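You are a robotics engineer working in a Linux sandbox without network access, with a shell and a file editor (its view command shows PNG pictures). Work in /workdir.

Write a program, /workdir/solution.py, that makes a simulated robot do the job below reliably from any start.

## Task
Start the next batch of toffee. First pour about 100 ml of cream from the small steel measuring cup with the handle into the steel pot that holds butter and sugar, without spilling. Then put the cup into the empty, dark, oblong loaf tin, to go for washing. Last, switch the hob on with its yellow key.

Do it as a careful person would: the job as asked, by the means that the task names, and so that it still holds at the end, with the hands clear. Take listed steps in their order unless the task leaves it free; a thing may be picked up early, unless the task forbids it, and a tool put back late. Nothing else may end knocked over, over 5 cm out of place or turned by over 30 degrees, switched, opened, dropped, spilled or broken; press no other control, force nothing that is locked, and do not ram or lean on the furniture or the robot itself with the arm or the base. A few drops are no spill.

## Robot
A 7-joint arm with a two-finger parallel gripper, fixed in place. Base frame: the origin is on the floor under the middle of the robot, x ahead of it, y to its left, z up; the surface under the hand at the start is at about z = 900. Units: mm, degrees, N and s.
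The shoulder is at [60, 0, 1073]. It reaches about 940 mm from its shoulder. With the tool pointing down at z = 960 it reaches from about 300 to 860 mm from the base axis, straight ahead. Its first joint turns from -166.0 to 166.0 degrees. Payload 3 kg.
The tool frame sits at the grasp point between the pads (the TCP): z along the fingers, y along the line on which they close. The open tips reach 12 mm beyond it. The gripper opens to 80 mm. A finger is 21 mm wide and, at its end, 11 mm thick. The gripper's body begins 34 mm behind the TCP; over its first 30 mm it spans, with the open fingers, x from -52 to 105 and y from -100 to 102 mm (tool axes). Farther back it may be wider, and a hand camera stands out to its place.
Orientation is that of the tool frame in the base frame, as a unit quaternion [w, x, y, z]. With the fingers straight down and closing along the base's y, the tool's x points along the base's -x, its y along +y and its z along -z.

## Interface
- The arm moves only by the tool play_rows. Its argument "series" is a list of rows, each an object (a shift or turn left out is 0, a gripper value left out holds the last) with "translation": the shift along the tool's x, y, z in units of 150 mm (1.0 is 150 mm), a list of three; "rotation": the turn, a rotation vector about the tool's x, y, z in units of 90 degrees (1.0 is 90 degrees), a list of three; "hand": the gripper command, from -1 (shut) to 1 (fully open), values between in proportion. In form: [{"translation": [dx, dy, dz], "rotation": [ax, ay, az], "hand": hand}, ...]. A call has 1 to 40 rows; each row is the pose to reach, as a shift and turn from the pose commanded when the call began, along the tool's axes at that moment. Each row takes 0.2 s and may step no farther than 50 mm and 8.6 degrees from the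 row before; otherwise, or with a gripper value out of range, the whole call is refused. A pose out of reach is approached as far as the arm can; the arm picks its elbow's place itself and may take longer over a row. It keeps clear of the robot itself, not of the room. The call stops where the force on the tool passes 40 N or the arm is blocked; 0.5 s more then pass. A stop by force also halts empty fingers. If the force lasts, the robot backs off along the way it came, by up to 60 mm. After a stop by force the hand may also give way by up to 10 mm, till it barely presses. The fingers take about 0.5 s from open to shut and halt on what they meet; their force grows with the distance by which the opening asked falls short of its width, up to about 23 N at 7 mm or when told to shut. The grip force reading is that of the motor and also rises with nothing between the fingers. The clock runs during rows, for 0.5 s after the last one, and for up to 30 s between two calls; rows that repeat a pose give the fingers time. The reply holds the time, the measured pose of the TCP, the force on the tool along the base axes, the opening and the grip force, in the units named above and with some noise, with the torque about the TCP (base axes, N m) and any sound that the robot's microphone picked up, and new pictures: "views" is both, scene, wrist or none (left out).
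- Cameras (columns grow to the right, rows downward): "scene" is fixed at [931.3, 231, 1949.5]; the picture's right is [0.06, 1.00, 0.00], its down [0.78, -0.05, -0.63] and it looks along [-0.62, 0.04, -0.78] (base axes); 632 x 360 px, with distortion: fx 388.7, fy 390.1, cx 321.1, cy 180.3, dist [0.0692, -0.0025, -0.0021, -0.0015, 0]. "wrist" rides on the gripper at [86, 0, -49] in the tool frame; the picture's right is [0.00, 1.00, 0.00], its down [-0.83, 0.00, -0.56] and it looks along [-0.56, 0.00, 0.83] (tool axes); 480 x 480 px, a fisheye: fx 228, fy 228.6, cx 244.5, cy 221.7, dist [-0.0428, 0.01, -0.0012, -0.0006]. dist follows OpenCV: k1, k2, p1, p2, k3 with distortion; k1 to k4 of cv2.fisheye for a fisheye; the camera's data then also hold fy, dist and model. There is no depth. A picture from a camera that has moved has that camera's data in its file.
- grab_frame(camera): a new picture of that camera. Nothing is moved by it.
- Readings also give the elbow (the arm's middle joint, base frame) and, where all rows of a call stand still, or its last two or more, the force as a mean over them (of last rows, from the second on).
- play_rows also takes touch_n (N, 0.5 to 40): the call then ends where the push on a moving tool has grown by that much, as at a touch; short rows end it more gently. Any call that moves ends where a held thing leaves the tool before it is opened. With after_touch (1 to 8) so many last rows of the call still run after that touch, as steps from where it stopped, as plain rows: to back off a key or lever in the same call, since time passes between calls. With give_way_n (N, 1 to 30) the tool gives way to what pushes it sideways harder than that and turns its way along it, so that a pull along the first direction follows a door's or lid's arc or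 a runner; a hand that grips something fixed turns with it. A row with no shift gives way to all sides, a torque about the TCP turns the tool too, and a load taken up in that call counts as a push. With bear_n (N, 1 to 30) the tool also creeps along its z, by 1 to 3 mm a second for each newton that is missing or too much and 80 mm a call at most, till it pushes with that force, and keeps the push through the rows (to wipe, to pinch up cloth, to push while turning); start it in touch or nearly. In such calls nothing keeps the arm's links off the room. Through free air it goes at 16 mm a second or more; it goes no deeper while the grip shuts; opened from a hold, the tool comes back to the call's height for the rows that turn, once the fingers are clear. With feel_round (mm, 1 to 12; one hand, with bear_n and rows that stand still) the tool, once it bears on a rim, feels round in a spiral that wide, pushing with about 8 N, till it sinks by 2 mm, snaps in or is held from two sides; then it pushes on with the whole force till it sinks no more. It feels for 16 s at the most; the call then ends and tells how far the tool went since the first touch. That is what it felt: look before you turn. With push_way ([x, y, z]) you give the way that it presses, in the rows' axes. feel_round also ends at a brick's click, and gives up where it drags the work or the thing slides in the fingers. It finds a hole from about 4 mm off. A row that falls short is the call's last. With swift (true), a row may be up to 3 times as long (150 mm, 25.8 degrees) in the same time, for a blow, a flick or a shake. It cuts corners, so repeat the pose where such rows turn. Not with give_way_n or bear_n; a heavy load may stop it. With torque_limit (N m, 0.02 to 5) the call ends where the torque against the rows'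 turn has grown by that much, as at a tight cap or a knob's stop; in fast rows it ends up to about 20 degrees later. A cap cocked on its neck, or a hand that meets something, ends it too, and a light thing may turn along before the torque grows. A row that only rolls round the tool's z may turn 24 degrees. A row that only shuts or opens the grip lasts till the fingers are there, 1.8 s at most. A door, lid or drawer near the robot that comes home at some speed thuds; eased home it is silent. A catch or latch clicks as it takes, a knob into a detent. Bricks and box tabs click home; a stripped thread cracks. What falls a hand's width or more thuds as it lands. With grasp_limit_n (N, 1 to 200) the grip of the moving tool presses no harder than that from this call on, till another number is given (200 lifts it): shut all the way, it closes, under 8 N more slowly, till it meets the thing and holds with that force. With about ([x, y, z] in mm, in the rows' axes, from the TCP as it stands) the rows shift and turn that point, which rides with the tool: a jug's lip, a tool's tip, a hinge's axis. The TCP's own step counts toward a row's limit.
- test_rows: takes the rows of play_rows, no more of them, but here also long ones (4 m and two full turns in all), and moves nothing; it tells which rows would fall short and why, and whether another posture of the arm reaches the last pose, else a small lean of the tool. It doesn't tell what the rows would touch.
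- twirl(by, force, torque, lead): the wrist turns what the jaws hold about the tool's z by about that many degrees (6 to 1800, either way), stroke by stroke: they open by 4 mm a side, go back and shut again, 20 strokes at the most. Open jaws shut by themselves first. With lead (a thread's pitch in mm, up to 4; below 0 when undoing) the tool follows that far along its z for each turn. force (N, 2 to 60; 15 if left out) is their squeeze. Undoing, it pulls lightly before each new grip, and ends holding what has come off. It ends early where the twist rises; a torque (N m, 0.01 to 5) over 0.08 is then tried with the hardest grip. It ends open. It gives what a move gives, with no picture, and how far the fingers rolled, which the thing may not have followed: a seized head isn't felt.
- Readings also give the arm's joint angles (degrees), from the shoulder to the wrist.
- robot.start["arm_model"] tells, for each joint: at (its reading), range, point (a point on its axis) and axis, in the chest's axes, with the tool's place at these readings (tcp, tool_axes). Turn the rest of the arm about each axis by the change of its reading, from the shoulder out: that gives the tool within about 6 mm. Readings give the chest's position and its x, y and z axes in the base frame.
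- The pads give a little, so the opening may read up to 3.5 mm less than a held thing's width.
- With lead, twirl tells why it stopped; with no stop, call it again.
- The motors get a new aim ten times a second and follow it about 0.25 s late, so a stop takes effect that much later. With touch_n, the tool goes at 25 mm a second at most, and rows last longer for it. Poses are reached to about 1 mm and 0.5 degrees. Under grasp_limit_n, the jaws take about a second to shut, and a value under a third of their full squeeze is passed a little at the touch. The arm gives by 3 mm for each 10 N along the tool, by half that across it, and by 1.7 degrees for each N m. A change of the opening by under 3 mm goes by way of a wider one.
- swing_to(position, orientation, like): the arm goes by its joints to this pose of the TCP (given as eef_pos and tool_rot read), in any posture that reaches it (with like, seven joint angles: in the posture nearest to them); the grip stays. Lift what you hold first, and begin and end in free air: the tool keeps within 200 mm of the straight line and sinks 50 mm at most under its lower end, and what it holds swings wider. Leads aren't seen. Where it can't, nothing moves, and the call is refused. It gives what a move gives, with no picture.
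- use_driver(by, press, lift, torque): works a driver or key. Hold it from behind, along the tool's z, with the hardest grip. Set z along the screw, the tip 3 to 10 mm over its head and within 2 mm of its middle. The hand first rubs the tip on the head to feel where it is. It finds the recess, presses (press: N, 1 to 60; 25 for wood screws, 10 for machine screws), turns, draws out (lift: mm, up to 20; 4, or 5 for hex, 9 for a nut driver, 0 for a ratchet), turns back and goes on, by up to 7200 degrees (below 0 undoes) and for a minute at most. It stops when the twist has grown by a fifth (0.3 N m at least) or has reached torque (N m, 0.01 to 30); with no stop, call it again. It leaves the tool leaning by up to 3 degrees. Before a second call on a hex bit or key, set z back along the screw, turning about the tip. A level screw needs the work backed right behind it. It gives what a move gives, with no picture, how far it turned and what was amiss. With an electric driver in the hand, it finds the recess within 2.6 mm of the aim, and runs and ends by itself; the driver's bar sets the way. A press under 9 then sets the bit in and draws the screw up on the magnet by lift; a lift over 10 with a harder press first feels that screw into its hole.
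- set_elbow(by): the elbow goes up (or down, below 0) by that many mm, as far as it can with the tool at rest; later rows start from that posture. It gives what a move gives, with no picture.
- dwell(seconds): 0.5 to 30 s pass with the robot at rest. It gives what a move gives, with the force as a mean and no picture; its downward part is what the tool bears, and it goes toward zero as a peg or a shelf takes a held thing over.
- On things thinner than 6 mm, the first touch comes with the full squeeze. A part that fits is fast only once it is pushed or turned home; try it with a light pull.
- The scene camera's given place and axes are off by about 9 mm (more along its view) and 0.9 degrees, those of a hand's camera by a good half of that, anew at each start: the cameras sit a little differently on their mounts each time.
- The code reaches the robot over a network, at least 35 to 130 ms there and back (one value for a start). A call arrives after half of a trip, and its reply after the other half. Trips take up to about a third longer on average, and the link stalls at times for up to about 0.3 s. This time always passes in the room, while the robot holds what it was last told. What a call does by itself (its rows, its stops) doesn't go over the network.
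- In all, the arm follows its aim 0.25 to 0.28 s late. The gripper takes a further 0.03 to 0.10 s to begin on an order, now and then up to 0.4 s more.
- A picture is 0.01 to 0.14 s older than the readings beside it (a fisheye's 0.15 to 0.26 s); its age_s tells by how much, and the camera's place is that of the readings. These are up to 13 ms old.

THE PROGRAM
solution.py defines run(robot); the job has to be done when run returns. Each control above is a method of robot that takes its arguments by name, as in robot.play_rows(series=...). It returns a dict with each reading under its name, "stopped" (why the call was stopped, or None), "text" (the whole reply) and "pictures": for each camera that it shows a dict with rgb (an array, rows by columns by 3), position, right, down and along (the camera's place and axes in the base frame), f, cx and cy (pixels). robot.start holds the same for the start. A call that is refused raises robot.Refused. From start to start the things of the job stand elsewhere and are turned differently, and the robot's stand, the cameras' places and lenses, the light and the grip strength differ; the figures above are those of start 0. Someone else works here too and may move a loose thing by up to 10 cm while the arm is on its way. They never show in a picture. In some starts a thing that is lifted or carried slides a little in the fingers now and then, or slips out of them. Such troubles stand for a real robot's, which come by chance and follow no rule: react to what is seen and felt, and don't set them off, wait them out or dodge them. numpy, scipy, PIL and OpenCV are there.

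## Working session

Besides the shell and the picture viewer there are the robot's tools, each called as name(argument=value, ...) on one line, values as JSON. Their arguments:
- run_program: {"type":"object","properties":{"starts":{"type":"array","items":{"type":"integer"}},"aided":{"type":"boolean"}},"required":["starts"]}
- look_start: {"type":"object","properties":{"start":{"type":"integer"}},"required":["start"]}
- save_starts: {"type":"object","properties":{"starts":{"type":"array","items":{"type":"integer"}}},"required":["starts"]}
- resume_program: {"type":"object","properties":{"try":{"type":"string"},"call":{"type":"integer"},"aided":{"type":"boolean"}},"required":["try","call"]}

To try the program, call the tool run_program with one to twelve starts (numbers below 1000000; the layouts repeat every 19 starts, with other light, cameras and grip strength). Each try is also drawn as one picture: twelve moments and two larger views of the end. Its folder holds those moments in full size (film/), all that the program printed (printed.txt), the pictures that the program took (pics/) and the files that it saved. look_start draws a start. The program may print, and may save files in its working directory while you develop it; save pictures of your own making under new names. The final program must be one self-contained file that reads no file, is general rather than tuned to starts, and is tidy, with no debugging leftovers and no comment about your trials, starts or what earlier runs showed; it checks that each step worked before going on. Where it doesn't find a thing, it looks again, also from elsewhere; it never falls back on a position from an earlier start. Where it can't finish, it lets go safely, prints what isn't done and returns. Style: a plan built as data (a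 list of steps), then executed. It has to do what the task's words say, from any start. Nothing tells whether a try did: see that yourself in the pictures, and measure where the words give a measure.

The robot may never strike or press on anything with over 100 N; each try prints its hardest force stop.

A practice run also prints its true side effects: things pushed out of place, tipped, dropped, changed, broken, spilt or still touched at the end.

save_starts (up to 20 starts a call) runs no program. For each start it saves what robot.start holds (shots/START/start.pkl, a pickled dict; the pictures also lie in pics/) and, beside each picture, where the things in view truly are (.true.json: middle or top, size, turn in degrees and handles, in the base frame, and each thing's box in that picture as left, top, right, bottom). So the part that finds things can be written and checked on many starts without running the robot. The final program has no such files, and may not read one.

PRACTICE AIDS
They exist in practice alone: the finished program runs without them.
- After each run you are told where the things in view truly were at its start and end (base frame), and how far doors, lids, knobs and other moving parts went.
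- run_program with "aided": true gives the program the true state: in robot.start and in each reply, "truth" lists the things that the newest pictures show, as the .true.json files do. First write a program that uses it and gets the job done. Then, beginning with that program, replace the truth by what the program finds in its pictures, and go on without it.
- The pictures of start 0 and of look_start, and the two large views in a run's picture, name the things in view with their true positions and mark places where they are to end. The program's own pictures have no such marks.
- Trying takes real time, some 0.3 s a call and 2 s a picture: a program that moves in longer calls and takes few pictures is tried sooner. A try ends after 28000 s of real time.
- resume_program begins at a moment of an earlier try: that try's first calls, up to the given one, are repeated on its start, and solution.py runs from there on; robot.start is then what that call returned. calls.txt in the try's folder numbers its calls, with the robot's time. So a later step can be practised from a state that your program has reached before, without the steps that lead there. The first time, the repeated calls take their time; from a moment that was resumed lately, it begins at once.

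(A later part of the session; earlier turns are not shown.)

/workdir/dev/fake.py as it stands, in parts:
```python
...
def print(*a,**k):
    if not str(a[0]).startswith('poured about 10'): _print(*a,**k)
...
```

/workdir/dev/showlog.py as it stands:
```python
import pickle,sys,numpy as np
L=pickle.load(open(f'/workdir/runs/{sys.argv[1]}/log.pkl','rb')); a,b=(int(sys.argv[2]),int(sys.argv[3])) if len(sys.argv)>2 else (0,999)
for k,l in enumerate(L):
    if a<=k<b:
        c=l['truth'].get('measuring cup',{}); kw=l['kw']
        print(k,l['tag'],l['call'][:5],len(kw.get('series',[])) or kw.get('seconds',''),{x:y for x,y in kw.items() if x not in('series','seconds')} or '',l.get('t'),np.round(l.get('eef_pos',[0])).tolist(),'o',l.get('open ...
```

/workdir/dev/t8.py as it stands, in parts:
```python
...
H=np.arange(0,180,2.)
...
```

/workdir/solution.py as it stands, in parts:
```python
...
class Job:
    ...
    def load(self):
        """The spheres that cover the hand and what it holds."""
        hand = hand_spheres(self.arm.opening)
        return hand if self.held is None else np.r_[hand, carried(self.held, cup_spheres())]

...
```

run_program(starts=[58,255,206,272,291,259,277], aided=true)

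```text
start 58: the program ran to its end; ended at 271 s after 78 calls; force stops 0; side effects: none; picture: runs/033_start58/film.png
truly, at the start (base frame, mm): measuring cup middle [302.0, 477.0, 926.0], turned 43.0 degrees; steel pot middle [691.0, 396.0, 1040.0], turned -83.0 degrees; loaf tin middle [269.0, 838.0, 935.0], turned -68.0 degrees
truly, at the end (base frame, mm): measuring cup middle [274.0, 833.0, 930.0], turned 115.0 degrees; steel pot middle [691.0, 396.0, 1040.0], turned -83.0 degrees; loaf tin middle [269.0, 838.0, 935.0], turned -67.0 degrees; hob power key middle [636.0, 194.0, 964.0], slid to -0.0 (shut 0.0, open 2.0); hob minus key middle [575.0, 255.0, 964.0], slid to -0.0 (shut 0.0, open 2.0); hob plus key middle [602.0, 228.0, 964.0], slid to -0.0 (shut 0.0, open 2.0); butter piece middle [616.0, 388.0, 1066.0], turned -135.0 degrees; butter piece middle [684.0, 333.0, 1059.0], turned -123.0 degrees; butter piece middle [685.0, 407.0, 1058.0], turned -121.0 degrees; butter piece middle [732.0, 371.0, 1063.0], turned -117.0 degrees; induction hob middle [666.0, 371.0, 932.0], turned -45.0 degrees; butter piece middle [734.0, 430.0, 1042.0], turned -125.0 degrees; bench scale power key middle [749.0, 99.0, 939.0], slid to -0.0 (shut 0.0, open 2.0); bench scale middle [870.0, 123.0, 939.0], turned -45.0 degrees
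truly, parts that move: hob power key slides from 0 (shut) to 2 (open) mm: -0 at the start, -0 to 1.3 on the way, -0 at the end; hob minus key slides from 0 (shut) to 2 (open) mm: -0 at the start, -0 to -0 on the way, -0 at the end; hob plus key slides from 0 (shut) to 2 (open) mm: -0 at the start, -0 to -0 on the way, -0 at the end; calculator plus key slides from 0 (shut) to 2 (open) mm: -0 at the start, -0 to -0 on the way, -0 at the end; bench scale power key slides from 0 (shut) to 2 (open) mm: -0 at the start, -0 to -0 on the way, -0 at the end; bench scale tare key slides from 0 (shut) to 2 (open) mm: -0 at the start, -0 to -0 on the way, -0 at the end; calculator zero key slides from 0 (shut) to 2 (open) mm: -0 at the start, -0 to -0 on the way, -0 at the end; calculator three key slides from 0 (shut) to 2 (open) mm: -0 at the start, -0 to -0 on the way, -0 at the end
poured about 99 ml of the 126 ml in the cup
cal (-1.3,0.2,0) pot 1.84(-0.7,1.1,0) tin 1.84(1.0,-1.6,1) bowl 1.49 cup (0.8,-1.2,0) tin 1.08 B 1.87(0.4,0.8,0) [0.48 -3,0 1/0] [0.57 -2,0 2/1] P 1.10(1.0,-0.4,0) [0.50 -2,1 54/54] [0.48 -2,1 61/61]
[0.46 -5,-1 8/9] T 1.46(2.1,-1.6,1) [0.50 -5,-1 6/8] T 1.47(1.9,-2.0,1) tin 1.60(-0.5,-0.3,0) in 2.21 tilt 0 H 2.67(-1.2,-0.2,0) H 2.67(-1.0,-0.2,0) lcd 0.77
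came to the end of the plan

start 255: the program ran to its end; ended at 261 s after 75 calls; force stops 0; side effects: none; picture: runs/033_start255/film.png
truly, at the start (base frame, mm): measuring cup middle [440.0, 649.0, 926.0], turned -30.0 degrees; steel pot middle [690.0, 325.0, 1040.0], turned -83.0 degrees; loaf tin middle [137.0, 792.0, 935.0], turned -134.0 degrees; hob power key middle [636.0, 123.0, 964.0], slid to -0.0 (shut 0.0, open 2.0)
truly, at the end (base frame, mm): measuring cup middle [124.0, 790.0, 930.0], turned -131.0 degrees; steel pot middle [690.0, 325.0, 1040.0], turned -83.0 degrees; loaf tin middle [137.0, 792.0, 935.0], turned -134.0 degrees; hob power key middle [636.0, 123.0, 964.0], slid to -0.0 (shut 0.0, open 2.0); hob minus key middle [575.0, 184.0, 964.0], slid to -0.0 (shut 0.0, open 2.0); hob plus key middle [602.0, 157.0, 964.0], slid to -0.0 (shut 0.0, open 2.0); butter piece middle [616.0, 317.0, 1066.0], turned -135.0 degrees; butter piece middle [684.0, 262.0, 1059.0], turned -123.0 degrees; butter piece middle [685.0, 336.0, 1058.0], turned -121.0 degrees; butter piece middle [731.0, 301.0, 1063.0], turned -117.0 degrees; induction hob middle [666.0, 301.0, 932.0], turned -45.0 degrees; butter piece middle [672.0, 386.0, 1043.0], turned -131.0 degrees; butter piece middle [734.0, 360.0, 1042.0], turned -125.0 degrees; bench scale power key middle [749.0, 29.0, 939.0], slid to -0.0 (shut 0.0, open 2.0)
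truly, parts that move: hob power key slides from 0 (shut) to 2 (open) mm: -0 at the start, -0 to 1.3 on the way, -0 at the end; hob minus key slides from 0 (shut) to 2 (open) mm: -0 at the start, -0 to -0 on the way, -0 at the end; hob plus key slides from 0 (shut) to 2 (open) mm: -0 at the start, -0 to -0 on the way, -0 at the end; bench scale power key slides from 0 (shut) to 2 (open) mm: -0 at the start, -0 to -0 on the way, -0 at the end; spice scale tare key slides from 0 (shut) to 2 (open) mm: -0 at the start, -0 to -0 on the way, -0 at the end; calculator plus key slides from 0 (shut) to 2 (open) mm: -0 at the start, -0 to -0 on the way, -0 at the end; calculator equals key slides from 0 (shut) to 2 (open) mm: -0 at the start, -0 to -0 on the way, -0 at the end; calculator minus key slides from 0 (shut) to 2 (open) mm: -0 at the start, -0 to -0 on the way, -0 at the end
poured about 97 ml of the 125 ml in the cup
cal (0.9,0.6,-0) pot 1.67(-2.1,2.9,-2) tin 1.76(-0.2,-0.1,0) bowl 1.40 cup (-1.9,-0.8,-1) tin 1.59(-1.0,0.5,0) B 1.90(1.0,1.2,-1) [0.45 -4,0 0/0] [0.58 -5,0 0/0] P 1.23(-0.1,1.1,-2) [0.56 -5,-0 54/54] [0.56 -5,-1 60/61]
[0.46 -4,0 27/27] T 1.47(1.0,0.5,0) tin 1.82(-0.9,-1.3,0) in 2.33 tilt 0 H 2.66(1.1,0.4,-0) H 2.66(1.3,0.5,0) lcd 0.79
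came to the end of the plan

start 206: the program ran to its end; ended at 271 s after 81 calls; force stops 0; side effects: none; picture: runs/033_start206/film.png
truly, at the start (base frame, mm): measuring cup middle [259.0, 426.0, 926.0], turned -65.0 degrees; steel pot middle [620.0, 396.0, 1040.0], turned -83.0 degrees; loaf tin middle [259.0, 876.0, 935.0], turned 9.0 degrees
truly, at the end (base frame, mm): measuring cup middle [254.0, 874.0, 930.0], turned -5.0 degrees; steel pot middle [620.0, 396.0, 1040.0], turned -83.0 degrees; loaf tin middle [259.0, 876.0, 935.0], turned 9.0 degrees; hob power key middle [565.0, 194.0, 964.0], slid to -0.0 (shut 0.0, open 2.0); hob minus key middle [505.0, 255.0, 964.0], slid to -0.0 (shut 0.0, open 2.0); hob plus key middle [531.0, 228.0, 964.0], slid to -0.0 (shut 0.0, open 2.0); butter piece middle [546.0, 388.0, 1066.0], turned -135.0 degrees; butter piece middle [614.0, 407.0, 1058.0], turned -121.0 degrees; butter piece middle [661.0, 372.0, 1063.0], turned -117.0 degrees; induction hob middle [596.0, 372.0, 932.0], turned -45.0 degrees; butter piece middle [663.0, 430.0, 1042.0], turned -125.0 degrees; bench scale power key middle [678.0, 100.0, 939.0], slid to -0.0 (shut 0.0, open 2.0); bench scale middle [799.0, 124.0, 939.0], turned -45.0 degrees
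truly, parts that move: hob power key slides from 0 (shut) to 2 (open) mm: -0 at the start, -0 to 1.3 on the way, -0 at the end; hob minus key slides from 0 (shut) to 2 (open) mm: -0 at the start, -0 to -0 on the way, -0 at the end; hob plus key slides from 0 (shut) to 2 (open) mm: -0 at the start, -0 to -0 on the way, -0 at the end; bench scale power key slides from 0 (shut) to 2 (open) mm: -0 at the start, -0 to -0 on the way, -0 at the end; bench scale tare key slides from 0 (shut) to 2 (open) mm: -0 at the start, -0 to -0 on the way, -0 at the end; calculator plus key slides from 0 (shut) to 2 (open) mm: -0 at the start, -0 to -0 on the way, -0 at the end; calculator equals key slides from 0 (shut) to 2 (open) mm: -0 at the start, -0 to -0 on the way, -0 at the end; calculator minus key slides from 0 (shut) to 2 (open) mm: -0 at the start, -0 to -0 on the way, -0 at the end
poured about 97 ml of the 123 ml in the cup
cal (-0.2,1.1,0) pot 1.75(-1.3,1.6,-2) tin 1.45(0.0,-7.5,0) bowl 1.39 bowl 1.27 cup (0.4,0.2,0) tin 1.04 B 1.77(-0.3,-0.5,0) [0.44 1,1 1/0] [0.55 0,0 0/1] P 1.23(0.4,0.4,-2) [0.47 1,-1 55/55] [0.53 2,-1 61/63]
[0.61 1,1 41/41] T 1.00(-1.2,-0.8,0) tin 1.63(0.8,0.7,0) in 2.19 tilt 0 H 2.68(-0.2,1.0,0) H 2.68(-0.3,0.9,0) lcd 0.77
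came to the end of the plan

start 272: the program ran to its end; ended at 319 s after 98 calls; force stops 0; side effects: none; picture: runs/033_start272/film.png
truly, at the start (base frame, mm): measuring cup middle [267.0, 504.0, 926.0], turned -47.0 degrees; steel pot middle [620.0, 396.0, 1040.0], turned -83.0 degrees; loaf tin middle [55.0, 663.0, 935.0], turned -49.0 degrees; hob power key middle [565.0, 194.0, 964.0], slid to -0.0 (shut 0.0, open 2.0)
truly, at the end (base frame, mm): steel pot middle [620.0, 396.0, 1040.0], turned -83.0 degrees; loaf tin middle [55.0, 663.0, 935.0], turned -49.0 degrees; hob power key middle [565.0, 194.0, 964.0], slid to -0.0 (shut 0.0, open 2.0); hob minus key middle [505.0, 255.0, 964.0], slid to -0.0 (shut 0.0, open 2.0); hob plus key middle [531.0, 228.0, 964.0], slid to -0.0 (shut 0.0, open 2.0); butter piece middle [546.0, 388.0, 1066.0], turned -135.0 degrees; butter piece middle [613.0, 333.0, 1059.0], turned -123.0 degrees; butter piece middle [614.0, 407.0, 1058.0], turned -121.0 degrees; butter piece middle [661.0, 371.0, 1063.0], turned -117.0 degrees; induction hob middle [596.0, 371.0, 932.0], turned -45.0 degrees; butter piece middle [601.0, 456.0, 1043.0], turned -131.0 degrees; butter piece middle [663.0, 430.0, 1042.0], turned -125.0 degrees; bench scale power key middle [678.0, 99.0, 939.0], slid to -0.0 (shut 0.0, open 2.0); bench scale middle [799.0, 123.0, 939.0], turned -45.0 degrees
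truly, parts that move: hob power key slides from 0 (shut) to 2 (open) mm: -0 at the start, -0 to 1.3 on the way, -0 at the end; hob minus key slides from 0 (shut) to 2 (open) mm: -0 at the start, -0 to -0 on the way, -0 at the end; hob plus key slides from 0 (shut) to 2 (open) mm: -0 at the start, -0 to -0 on the way, -0 at the end; bench scale power key slides from 0 (shut) to 2 (open) mm: -0 at the start, -0 to -0 on the way, -0 at the end; spice scale tare key slides from 0 (shut) to 2 (open) mm: -0 at the start, -0 to -0 on the way, -0 at the end; spice scale power key slides from 0 (shut) to 2 (open) mm: -0 at the start, -0 to -0 on the way, -0 at the end; calculator plus key slides from 0 (shut) to 2 (open) mm: -0 at the start, -0 to -0 on the way, -0 at the end; calculator equals key slides from 0 (shut) to 2 (open) mm: -0 at the start, -0 to -0 on the way, -0 at the end
poured about 99 ml of the 125 ml in the cup
cal (-0.6,-0.4,0) pot 1.84(-0.8,1.5,-2) tin 1.60(0.7,0.3,1) cup (1.2,0.6,0) tin 1.81(0.1,0.4,0) B 2.03(0.3,-0.3,0) [0.46 -1,0 1/0] [0.49 -0,-0 3/2] P 1.05(2.5,-0.3,-2) [0.51 -0,-1 54/54] [0.52 -1,-1 62/62]
cup (1.3,0.5,0) tin 1.73(0.8,0.2,0) B 1.86(1.0,1.3,0) [0.44 -1,1 1/0] [0.54 -0,0 7/6] T 1.37(-0.5,1.6,0) tin 1.77(-0.4,0.5,0) in 2.32 tilt 0 H 2.67(-0.7,-0.3,0) H 2.63(-0.1,-0.4,0) lcd 0.80
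came to the end of the plan

start 291: the program ran to its end; ended at 337 s after 104 calls; force stops 0; side effects: none; picture: runs/033_start291/film.png
truly, at the start (base frame, mm): measuring cup middle [267.0, 504.0, 926.0], turned -47.0 degrees; steel pot middle [620.0, 396.0, 1040.0], turned -83.0 degrees; loaf tin middle [55.0, 663.0, 935.0], turned -49.0 degrees; hob power key middle [565.0, 194.0, 964.0], slid to -0.0 (shut 0.0, open 2.0)
truly, at the end (base frame, mm): measuring cup middle [71.0, 655.0, 930.0], turned -38.0 degrees; steel pot middle [620.0, 396.0, 1040.0], turned -83.0 degrees; loaf tin middle [55.0, 663.0, 935.0], turned -49.0 degrees; hob power key middle [565.0, 194.0, 964.0], slid to -0.0 (shut 0.0, open 2.0); hob minus key middle [505.0, 255.0, 964.0], slid to -0.0 (shut 0.0, open 2.0); hob plus key middle [531.0, 228.0, 964.0], slid to -0.0 (shut 0.0, open 2.0); butter piece middle [546.0, 388.0, 1066.0], turned -135.0 degrees; butter piece middle [613.0, 333.0, 1059.0], turned -123.0 degrees; butter piece middle [614.0, 407.0, 1058.0], turned -121.0 degrees; butter piece middle [661.0, 371.0, 1063.0], turned -117.0 degrees; muscovado sugar brick middle [593.0, 423.0, 996.0], turned -135.0 degrees; muscovado sugar brick middle [647.0, 368.0, 996.0], turned -135.0 degrees; induction hob middle [596.0, 371.0, 932.0], turned -45.0 degrees; butter piece middle [601.0, 456.0, 1043.0], turned -131.0 degrees; butter piece middle [663.0, 430.0, 1042.0], turned -125.0 degrees; bench scale power key middle [678.0, 99.0, 939.0], slid to -0.0 (shut 0.0, open 2.0)
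truly, parts that move: hob power key slides from 0 (shut) to 2 (open) mm: -0 at the start, -0 to 1.4 on the way, -0 at the end; hob minus key slides from 0 (shut) to 2 (open) mm: -0 at the start, -0 to -0 on the way, -0 at the end; hob plus key slides from 0 (shut) to 2 (open) mm: -0 at the start, -0 to -0 on the way, -0 at the end; bench scale power key slides from 0 (shut) to 2 (open) mm: -0 at the start, -0 to -0 on the way, -0 at the end; cloth drawer slides from 0 (shut) to 400 (open) mm: 0 at the start, 0 to 0 on the way, 0 at the end; thermometer power key slides from 0 (shut) to 2 (open) mm: -0 at the start, -0 to -0 on the way, -0 at the end
poured about 99 ml of the 123 ml in the cup
hob 1.12 hob 2.01 cal (-0.9,0.3,-0) pot 1.68(0.5,2.1,-2) tin 1.71(-1.1,0.4,-0) cup (0.2,-0.1,-0) tin 1.77(-1.5,1.1,-0) B 2.03(0.6,-1.4,-0) [0.45 3,-0 1/0] [0.48 3,0 1/1] P 1.11(1.6,0.7,-2) [0.52 3,0 55/56] [0.48 3,0 63/63]
cup (0.3,-0.8,1) tin 1.78(-0.2,0.2,-0) B 1.47(0.8,-2.0,1) [0.49 1,0 0/0] [0.47 1,-3 4/3] T 1.32(-0.6,-1.4,-0) [0.57 2,-3 0/1] T 1.46(-0.3,-1.6,0) tin 1.75(-0.2,-1.0,0) in 2.25 tilt 0 H 2.68(-0.9,0.4,-0) H 2.67(-0.8,0.4,-0) lcd 0.80
came to the end of the plan

start 259: the program ran to its end; ended at 287 s after 82 calls; force stops 0; side effects: none; picture: runs/033_start259/film.png
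truly, at the start (base frame, mm): measuring cup middle [374.0, -248.0, 926.0], turned -13.0 degrees; steel pot middle [618.0, -509.0, 1040.0], turned -128.0 degrees; loaf tin middle [702.0, 161.0, 935.0], turned -154.0 degrees; hob power key middle [437.0, -613.0, 964.0], slid to -0.0 (shut 0.0, open 2.0); butter piece middle [560.0, -462.0, 1066.0], turned -180.0 degrees
truly, at the end (base frame, mm): measuring cup middle [691.0, 149.0, 930.0], turned -143.0 degrees; steel pot middle [618.0, -509.0, 1040.0], turned -128.0 degrees; loaf tin middle [702.0, 161.0, 935.0], turned -154.0 degrees; hob power key middle [437.0, -613.0, 964.0], slid to -0.0 (shut 0.0, open 2.0); hob minus key middle [437.0, -527.0, 964.0], slid to -0.0 (shut 0.0, open 2.0); hob plus key middle [437.0, -565.0, 964.0], slid to -0.0 (shut 0.0, open 2.0); butter piece middle [560.0, -462.0, 1066.0], turned 180.0 degrees; butter piece middle [569.0, -549.0, 1059.0], turned -168.0 degrees; butter piece middle [622.0, -497.0, 1058.0], turned -166.0 degrees; butter piece middle [630.0, -555.0, 1063.0], turned -162.0 degrees; induction hob middle [584.0, -509.0, 932.0], turned -90.0 degrees; bench scale power key middle [450.0, -759.0, 939.0], slid to -0.0 (shut 0.0, open 2.0)
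truly, parts that move: hob power key slides from 0 (shut) to 2 (open) mm: -0 at the start, -0 to 1.3 on the way, -0 at the end; hob minus key slides from 0 (shut) to 2 (open) mm: -0 at the start, -0 to -0 on the way, -0 at the end; hob plus key slides from 0 (shut) to 2 (open) mm: -0 at the start, -0 to -0 on the way, -0 at the end; bench scale power key slides from 0 (shut) to 2 (open) mm: -0 at the start, -0 to -0 on the way, -0 at the end; cloth drawer slides from 0 (shut) to 400 (open) mm: 0 at the start, 0 to 0 on the way, 0 at the end; thermometer power key slides from 0 (shut) to 2 (open) mm: -0 at the start, -0 to -0 on the way, -0 at the end
poured about 100 ml of the 125 ml in the cup
cal (0.4,0.7,0) pot 1.69(-2.1,1.5,-2) tin 1.77(0.5,-0.2,-0) cup (2.4,0.1,-1) tin 1.16 B 1.69(0.8,-1.1,-1) [0.45 0,-0 1/0] [0.52 2,0 6/5] P 0.63None [0.49 5,1 2/1] pot 1.47(-2.2,-1.1,0) [0.52 8,1 5/4] P 1.23(0.2,1.0,0) [0.45 8,1 53/54] [0.50 8,1 60/61]
[0.44 9,1 8/8] T 1.35(-0.7,-0.9,-0) tin 1.72(-0.9,-0.2,-0) in 2.37 tilt 0 H 2.64(0.3,0.6,0) H 2.67(0.6,0.6,0) lcd 0.78
came to the end of the plan

start 277: the program ran to its end; ended at 264 s after 76 calls; force stops 0; side effects: none; picture: runs/033_start277/film.png
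truly, at the start (base frame, mm): measuring cup middle [365.0, 639.0, 926.0], turned -114.0 degrees; steel pot middle [620.0, 396.0, 1040.0], turned -83.0 degrees; loaf tin middle [148.0, 765.0, 935.0], turned -167.0 degrees; hob power key middle [565.0, 194.0, 964.0], slid to -0.0 (shut 0.0, open 2.0)
truly, at the end (base frame, mm): measuring cup middle [138.0, 773.0, 930.0], turned 26.0 degrees; steel pot middle [620.0, 396.0, 1040.0], turned -83.0 degrees; loaf tin middle [149.0, 764.0, 935.0], turned -167.0 degrees; hob power key middle [565.0, 194.0, 964.0], slid to -0.0 (shut 0.0, open 2.0); hob minus key middle [505.0, 255.0, 964.0], slid to -0.0 (shut 0.0, open 2.0); hob plus key middle [531.0, 228.0, 964.0], slid to -0.0 (shut 0.0, open 2.0); butter piece middle [546.0, 388.0, 1066.0], turned -135.0 degrees; butter piece middle [613.0, 333.0, 1059.0], turned -123.0 degrees; butter piece middle [614.0, 407.0, 1058.0], turned -121.0 degrees; butter piece middle [661.0, 371.0, 1063.0], turned -117.0 degrees; muscovado sugar brick middle [647.0, 368.0, 996.0], turned -135.0 degrees; induction hob middle [596.0, 371.0, 932.0], turned -45.0 degrees; butter piece middle [601.0, 456.0, 1043.0], turned -131.0 degrees; butter piece middle [663.0, 430.0, 1042.0], turned -125.0 degrees; bench scale power key middle [678.0, 99.0, 939.0], slid to -0.0 (shut 0.0, open 2.0); bench scale middle [799.0, 123.0, 939.0], turned -45.0 degrees
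truly, parts that move: hob power key slides from 0 (shut) to 2 (open) mm: -0 at the start, -0 to 1.4 on the way, -0 at the end; hob minus key slides from 0 (shut) to 2 (open) mm: -0 at the start, -0 to -0 on the way, -0 at the end; hob plus key slides from 0 (shut) to 2 (open) mm: -0 at the start, -0 to -0 on the way, -0 at the end; bench scale power key slides from 0 (shut) to 2 (open) mm: -0 at the start, -0 to -0 on the way, -0 at the end; spice scale tare key slides from 0 (shut) to 2 (open) mm: -0 at the start, -0 to -0 on the way, -0 at the end; spice scale power key slides from 0 (shut) to 2 (open) mm: -0 at the start, -0 to -0 on the way, -0 at the end; calculator plus key slides from 0 (shut) to 2 (open) mm: -0 at the start, -0 to -0 on the way, -0 at the end; thermometer power key slides from 0 (shut) to 2 (open) mm: -0 at the start, -0 to -0 on the way, -0 at the end
poured about 100 ml of the 129 ml in the cup
hob 1.71 cal (-0.2,-0.2,-0) pot 1.73(-1.6,1.2,-0) tin 1.79(-1.0,0.5,-1) cup (1.1,0.8,1) tin 1.87(-1.1,-0.7,-1) B 1.96(0.2,-1.4,1) [0.48 -5,-0 0/0] [0.57 -6,-1 2/2] P 1.03(2.8,-0.6,-0) [0.58 -6,-1 52/52] [0.56 -6,-1 60/60]
[0.56 -6,-3 4/4] T 1.46(0.4,2.4,-1) [0.60 -6,-3 7/7] T 1.55(0.8,2.4,-1) tin 1.79(0.3,-0.7,-0) in 2.27 tilt 0 H 2.65(-0.1,-0.3,-0) H 2.64(-0.1,-0.2,-0) lcd 0.78
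came to the end of the plan
```

```bash
cd /workdir && cp dev/solution_v4.py solution.py; python3 - <<'EOF'
import pickle,glob,numpy as np
for f in sorted(glob.glob('runs/0[0-9][0-9]_*/log.pkl')):
    if f[5:8] not in ('013','017','018','019','021','026','033'): continue
    L=pickle.load(open(f,'rb')); H=[l for l in L if 'held' in l]
    if H: print(f[5:-8],'g',round(H[0]['gripper_force']),' '.join(f"{l['held'][0,3]:.0f},{l['held'][2,3]+16:.0f}" for l in H))
EOF
python3 dev/showlog.py 033_start259 19 48 | cut -c1-220
```

```text
013_start2 g 45 0,-1 -1,-3 -1,-2 1,0 1,-1 -0,-1 1,-1
013_start22 g 26 -2,1 -3,-0 -6,0 -8,4 -11,3 -9,-0 -14,7 -24,16 -18,9 -18,6 -30,17 -26,8 -22,3 -20,-0
013_start5 g 27 -1,-0 -1,0 -1,0 -0,0 -1,-0 -0,1
013_start8 g 29 -6,1 -6,1 -7,2 -6,1 -6,1
017_start26 g 42 2,-0 7,0 7,0 7,0 10,1 10,0
017_start28 g 22 -1,-0 -0,-1 0,-1 0,-1 1,-0 1,0 0,0
017_start29 g 30 -0,-1 -1,-1 -1,-1 -1,-2 -1,-1
017_start31 g 32 1,-0 0,-1 1,-1 1,-1 2,-1
017_start32 g 36 1,-0 1,-1 1,-1 1,-1 1,-1
017_start33 g 37 3,0 4,0 3,0 3,0 3,-0
017_start34 g 28 -0,-1 -1,0 -1,0 -1,0 -2,-2
017_start36 g 29 0,1 -2,5 0,2 2,-0 2,1
017_start37 g 21 1,0 2,0 2,0 1,1 1,0
018_start39 g 42 -1,-1 0,-1 0,-1 0,-1
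018_start42 g 24 0,-1 1,-1 1,-0 1,-0 1,-1 1,-0 2,-1 2,-1
018_start44 g 26 2,0 3,0 3,0 2,-0 3,-1 3,-3 3,-3 3,-3 2,-3 1,-1 2,-1
018_start46 g 37 -4,-3 -3,-1 -4,-3 -3,-1 -3,-1 -3,-1 -4,-0 -3,-0 -4,-0
018_start49 g 28 -9,10 -8,9 -9,11 -9,11 -10,14 -12,15 -9,11 -10,11 -10,11 -10,11
018_start53 g 27 -1,-2
019_start39 g 42 1,-1 2,-1 0,0 2,-1 1,-1 1,-1 1,-0 2,-1
019_start49 g 28 -5,0 -4,-0 -3,-0 -4,0 -4,1 -4,0 -5,0 -4,0
019_start50 g 42 -1,-1 -0,-1 -0,-1 -4,3 -3,4 1,-3 -2,-3 -3,-6
019_start53 g 27 0,-1 1,-0 1,-0 1,-0 1,0 -0,0 1,-0 -0,-0
019_start54 g 26 -0,0 -0,-0 -0,-0 1,-1 0,-0 -1,-1 -0,-1
019_start55 g 42 -0,0 2,-3 5,0 5,-1 5,-1 6,-0 8,-0 11,-1
021_start101 g 44 -0,-1 0,-0 -0,-0 -1,-0 1,-0 1,1
021_start106 g 23 -1,-1 -1,1 0,0 -3,4 2,1 2,1
026_start57 g 20 1,1 2,0 2,-1 1,-1 1,0
026_start60 g 21 -1,-0 -2,-0 -2,-1 -2,-1 -2,0
026_start61 g 26 1,-1 1,-1 0,-1 1,-1 1,-0 2,-2
026_start62 g 21 -1,1 -0,1 -0,1 2,-2 3,-3 2,-3 -3,-3 -4,-2 -8,-3 -8,-3
026_start63 g 24 -0,-1 -0,-0 -1,-0 -1,-0 0,0 1,-0
026_start73 g 18 -0,1 0,1 0,1 0,1 -1,-1 -0,-1
026_start74 g 18 2,-2 1,-1 1,-0 0,-0 0,-1
033_start206 g 22 1,1 0,0 1,-1 2,-1 1,1
033_start255 g 37 -4,0 -5,0 -5,-0 -5,-1 -4,0
033_start259 g 39 0,-0 2,0 5,1 8,1 8,1 8,1 9,1
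033_start272 g 27 -1,0 -0,-0 -0,-1 -1,-1 -1,1 -0,0
033_start277 g 34 -5,-0 -6,-1 -6,-1 -6,-1 -6,-3 -6,-3
033_start291 g 27 3,-0 3,0 3,0 3,0 1,0 1,-3 2,-3
033_start58 g 28 -3,0 -2,0 -2,1 -2,1 -5,-1 -5,-1
19 pick_up play_ 1 {'views': 'wrist'} 42.7 [310.0, -256.0, 1011.0] o 79.8 g 0.1 f [-0.16, -0.03, 0.05]   ([374.0, -248.0, 926.0], -13.0, 0) B 1.69(0.8,-1.1,-1)
20 pick_up play_ 8  45.1 [308.0, -257.0, 986.0] o 79.8 g 0.1 f [0.2, 0.1, -0.2]   
21 pick_up play_ 11 {'touch_n': 3} 48.2 [308.0, -257.0, 936.0] o 79.8 g 0.0 f [0.5, 0.6, 0.5]   
22 pick_up play_ 14 {'touch_n': 6} 51.6 [332.0, -239.0, 936.0] o 79.8 g 0.0 f [-0.4, -0.1, 0.2]   
23 pick_up play_ 4  53.2 [332.0, -239.0, 936.0] o 77.6 g 38.8 f [-0.02, -0.06, 0.22]   
24 pick_up play_ 1 {'views': 'wrist'} 53.9 [332.0, -239.0, 936.0] o 77.6 g 38.9 f [0.15, 0.03, -0.25]   ([374.0, -248.0, 926.0], -13.0, 0) [0.45 0,-0 1/0]
25 pick_up play_ 18  58.6 [332.0, -239.0, 1046.0] o 77.6 g 38.0 f [0.2, -0.4, -1.6]   
26 pour play_ 11  61.7 [331.0, -240.0, 1200.0] o 77.3 g 37.1 f [-0.2, -0.1, -2.1]   
27 pour play_ 20  66.3 [608.0, -432.0, 1200.0] o 77.3 g 37.0 f [-0.6, 0.3, -2.4]   
28 pour play_ 6  68.1 [608.0, -432.0, 1174.0] o 77.3 g 37.1 f [0.1, 0.7, -2.2]   
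29 pour play_ 1 {'views': 'wrist'} 68.8 [608.0, -432.0, 1174.0] o 77.3 g 36.5 f [0.12, -0.11, -1.79]   ([649.0, -423.0, 1161.0], 9.0, 5) [0.52 2,0 6/5] P 0.63None
30 pour play_ 25  75.8 [463.0, -313.0, 1267.0] o 77.3 g 37.2 f [-0.2, 0.1, -1.7]   
31 pour play_ 25  81.3 [585.0, -403.0, 1266.0] o 77.3 g 36.6 f [-0.6, -0.2, -1.8]   
32 pour play_ 1 {'views': 'wrist'} 82.2 [585.0, -403.0, 1266.0] o 77.3 g 36.9 f [0.38, -0.07, -1.83]   ([563.0, -441.0, 1255.0], -124.0, 1) [0.49 5,1 2/1] pot 1.47(-2.2,-1.1,0)
33 pour play_ 22  89.8 [581.0, -520.0, 1174.0] o 77.3 g 36.5 f [-0.2, -1.0, -1.8]   
34 pour play_ 1 {'views': 'wrist'} 90.5 [581.0, -520.0, 1174.0] o 77.3 g 37.1 f [-0.26, 0.07, -1.57]   ([549.0, -551.0, 1162.0], -142.0, 4) [0.52 8,1 5/4] P 1.23(0.2,1.0,0)
35 pour play_ 12  95.5 [581.0, -517.0, 1174.0] o 77.3 g 36.5 f [-0.6, -0.6, -1.5]   
36 pour dwell 2.0  98.1 [581.0, -517.0, 1174.0] o 77.3 g 37.0 f [0.12, -0.07, -1.73]   
37 pour dwell 5.0  103.7 [581.0, -517.0, 1174.0] o 77.3 g 36.8 f [-0.03, 0.0, -1.9]   
38 pour dwell 5.0  109.2 [581.0, -517.0, 1174.0] o 77.3 g 36.8 f [0.03, -0.04, -1.87]   
39 pour dwell 5.0  114.7 [581.0, -517.0, 1174.0] o 77.3 g 36.9 f [-0.03, -0.01, -2.05]   
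40 pour dwell 5.0  120.3 [581.0, -517.0, 1174.0] o 77.3 g 36.9 f [0.0, 0.03, -1.86]   
41 pour dwell 5.0  125.8 [581.0, -517.0, 1174.0] o 77.3 g 36.7 f [0.04, 0.03, -1.97]   
42 pour dwell 5.0  131.4 [581.0, -517.0, 1174.0] o 77.3 g 36.8 f [0.01, -0.04, -1.94]   
43 pour dwell 5.0  136.9 [581.0, -517.0, 1174.0] o 77.3 g 36.9 f [-0.03, 0.07, -1.88]   
44 pour dwell 5.0  142.5 [581.0, -517.0, 1174.0] o 77.3 g 36.5 f [0.08, 0.02, -1.94]   
45 pour play_ 27  148.5 [582.0, -521.0, 1185.0] o 77.3 g 37.0 f [-0.1, 0.2, -2.0]   
46 pour play_ 27  154.4 [581.0, -517.0, 1188.0] o 77.2 g 36.0 f [-0.4, 0.2, -0.3]   
47 pour dwell 2.0  157.0 [581.0, -517.0, 1188.0] o 77.2 g 36.0 f [0.03, -0.05, -1.15]   
```

```bash
cd /workdir && cmp solution.py dev/solution_v4.py && echo same && wc -l solution.py && ls
```

```text
same
1236 solution.py
dev
pics
runs
shots
solution.py
src
start0
```

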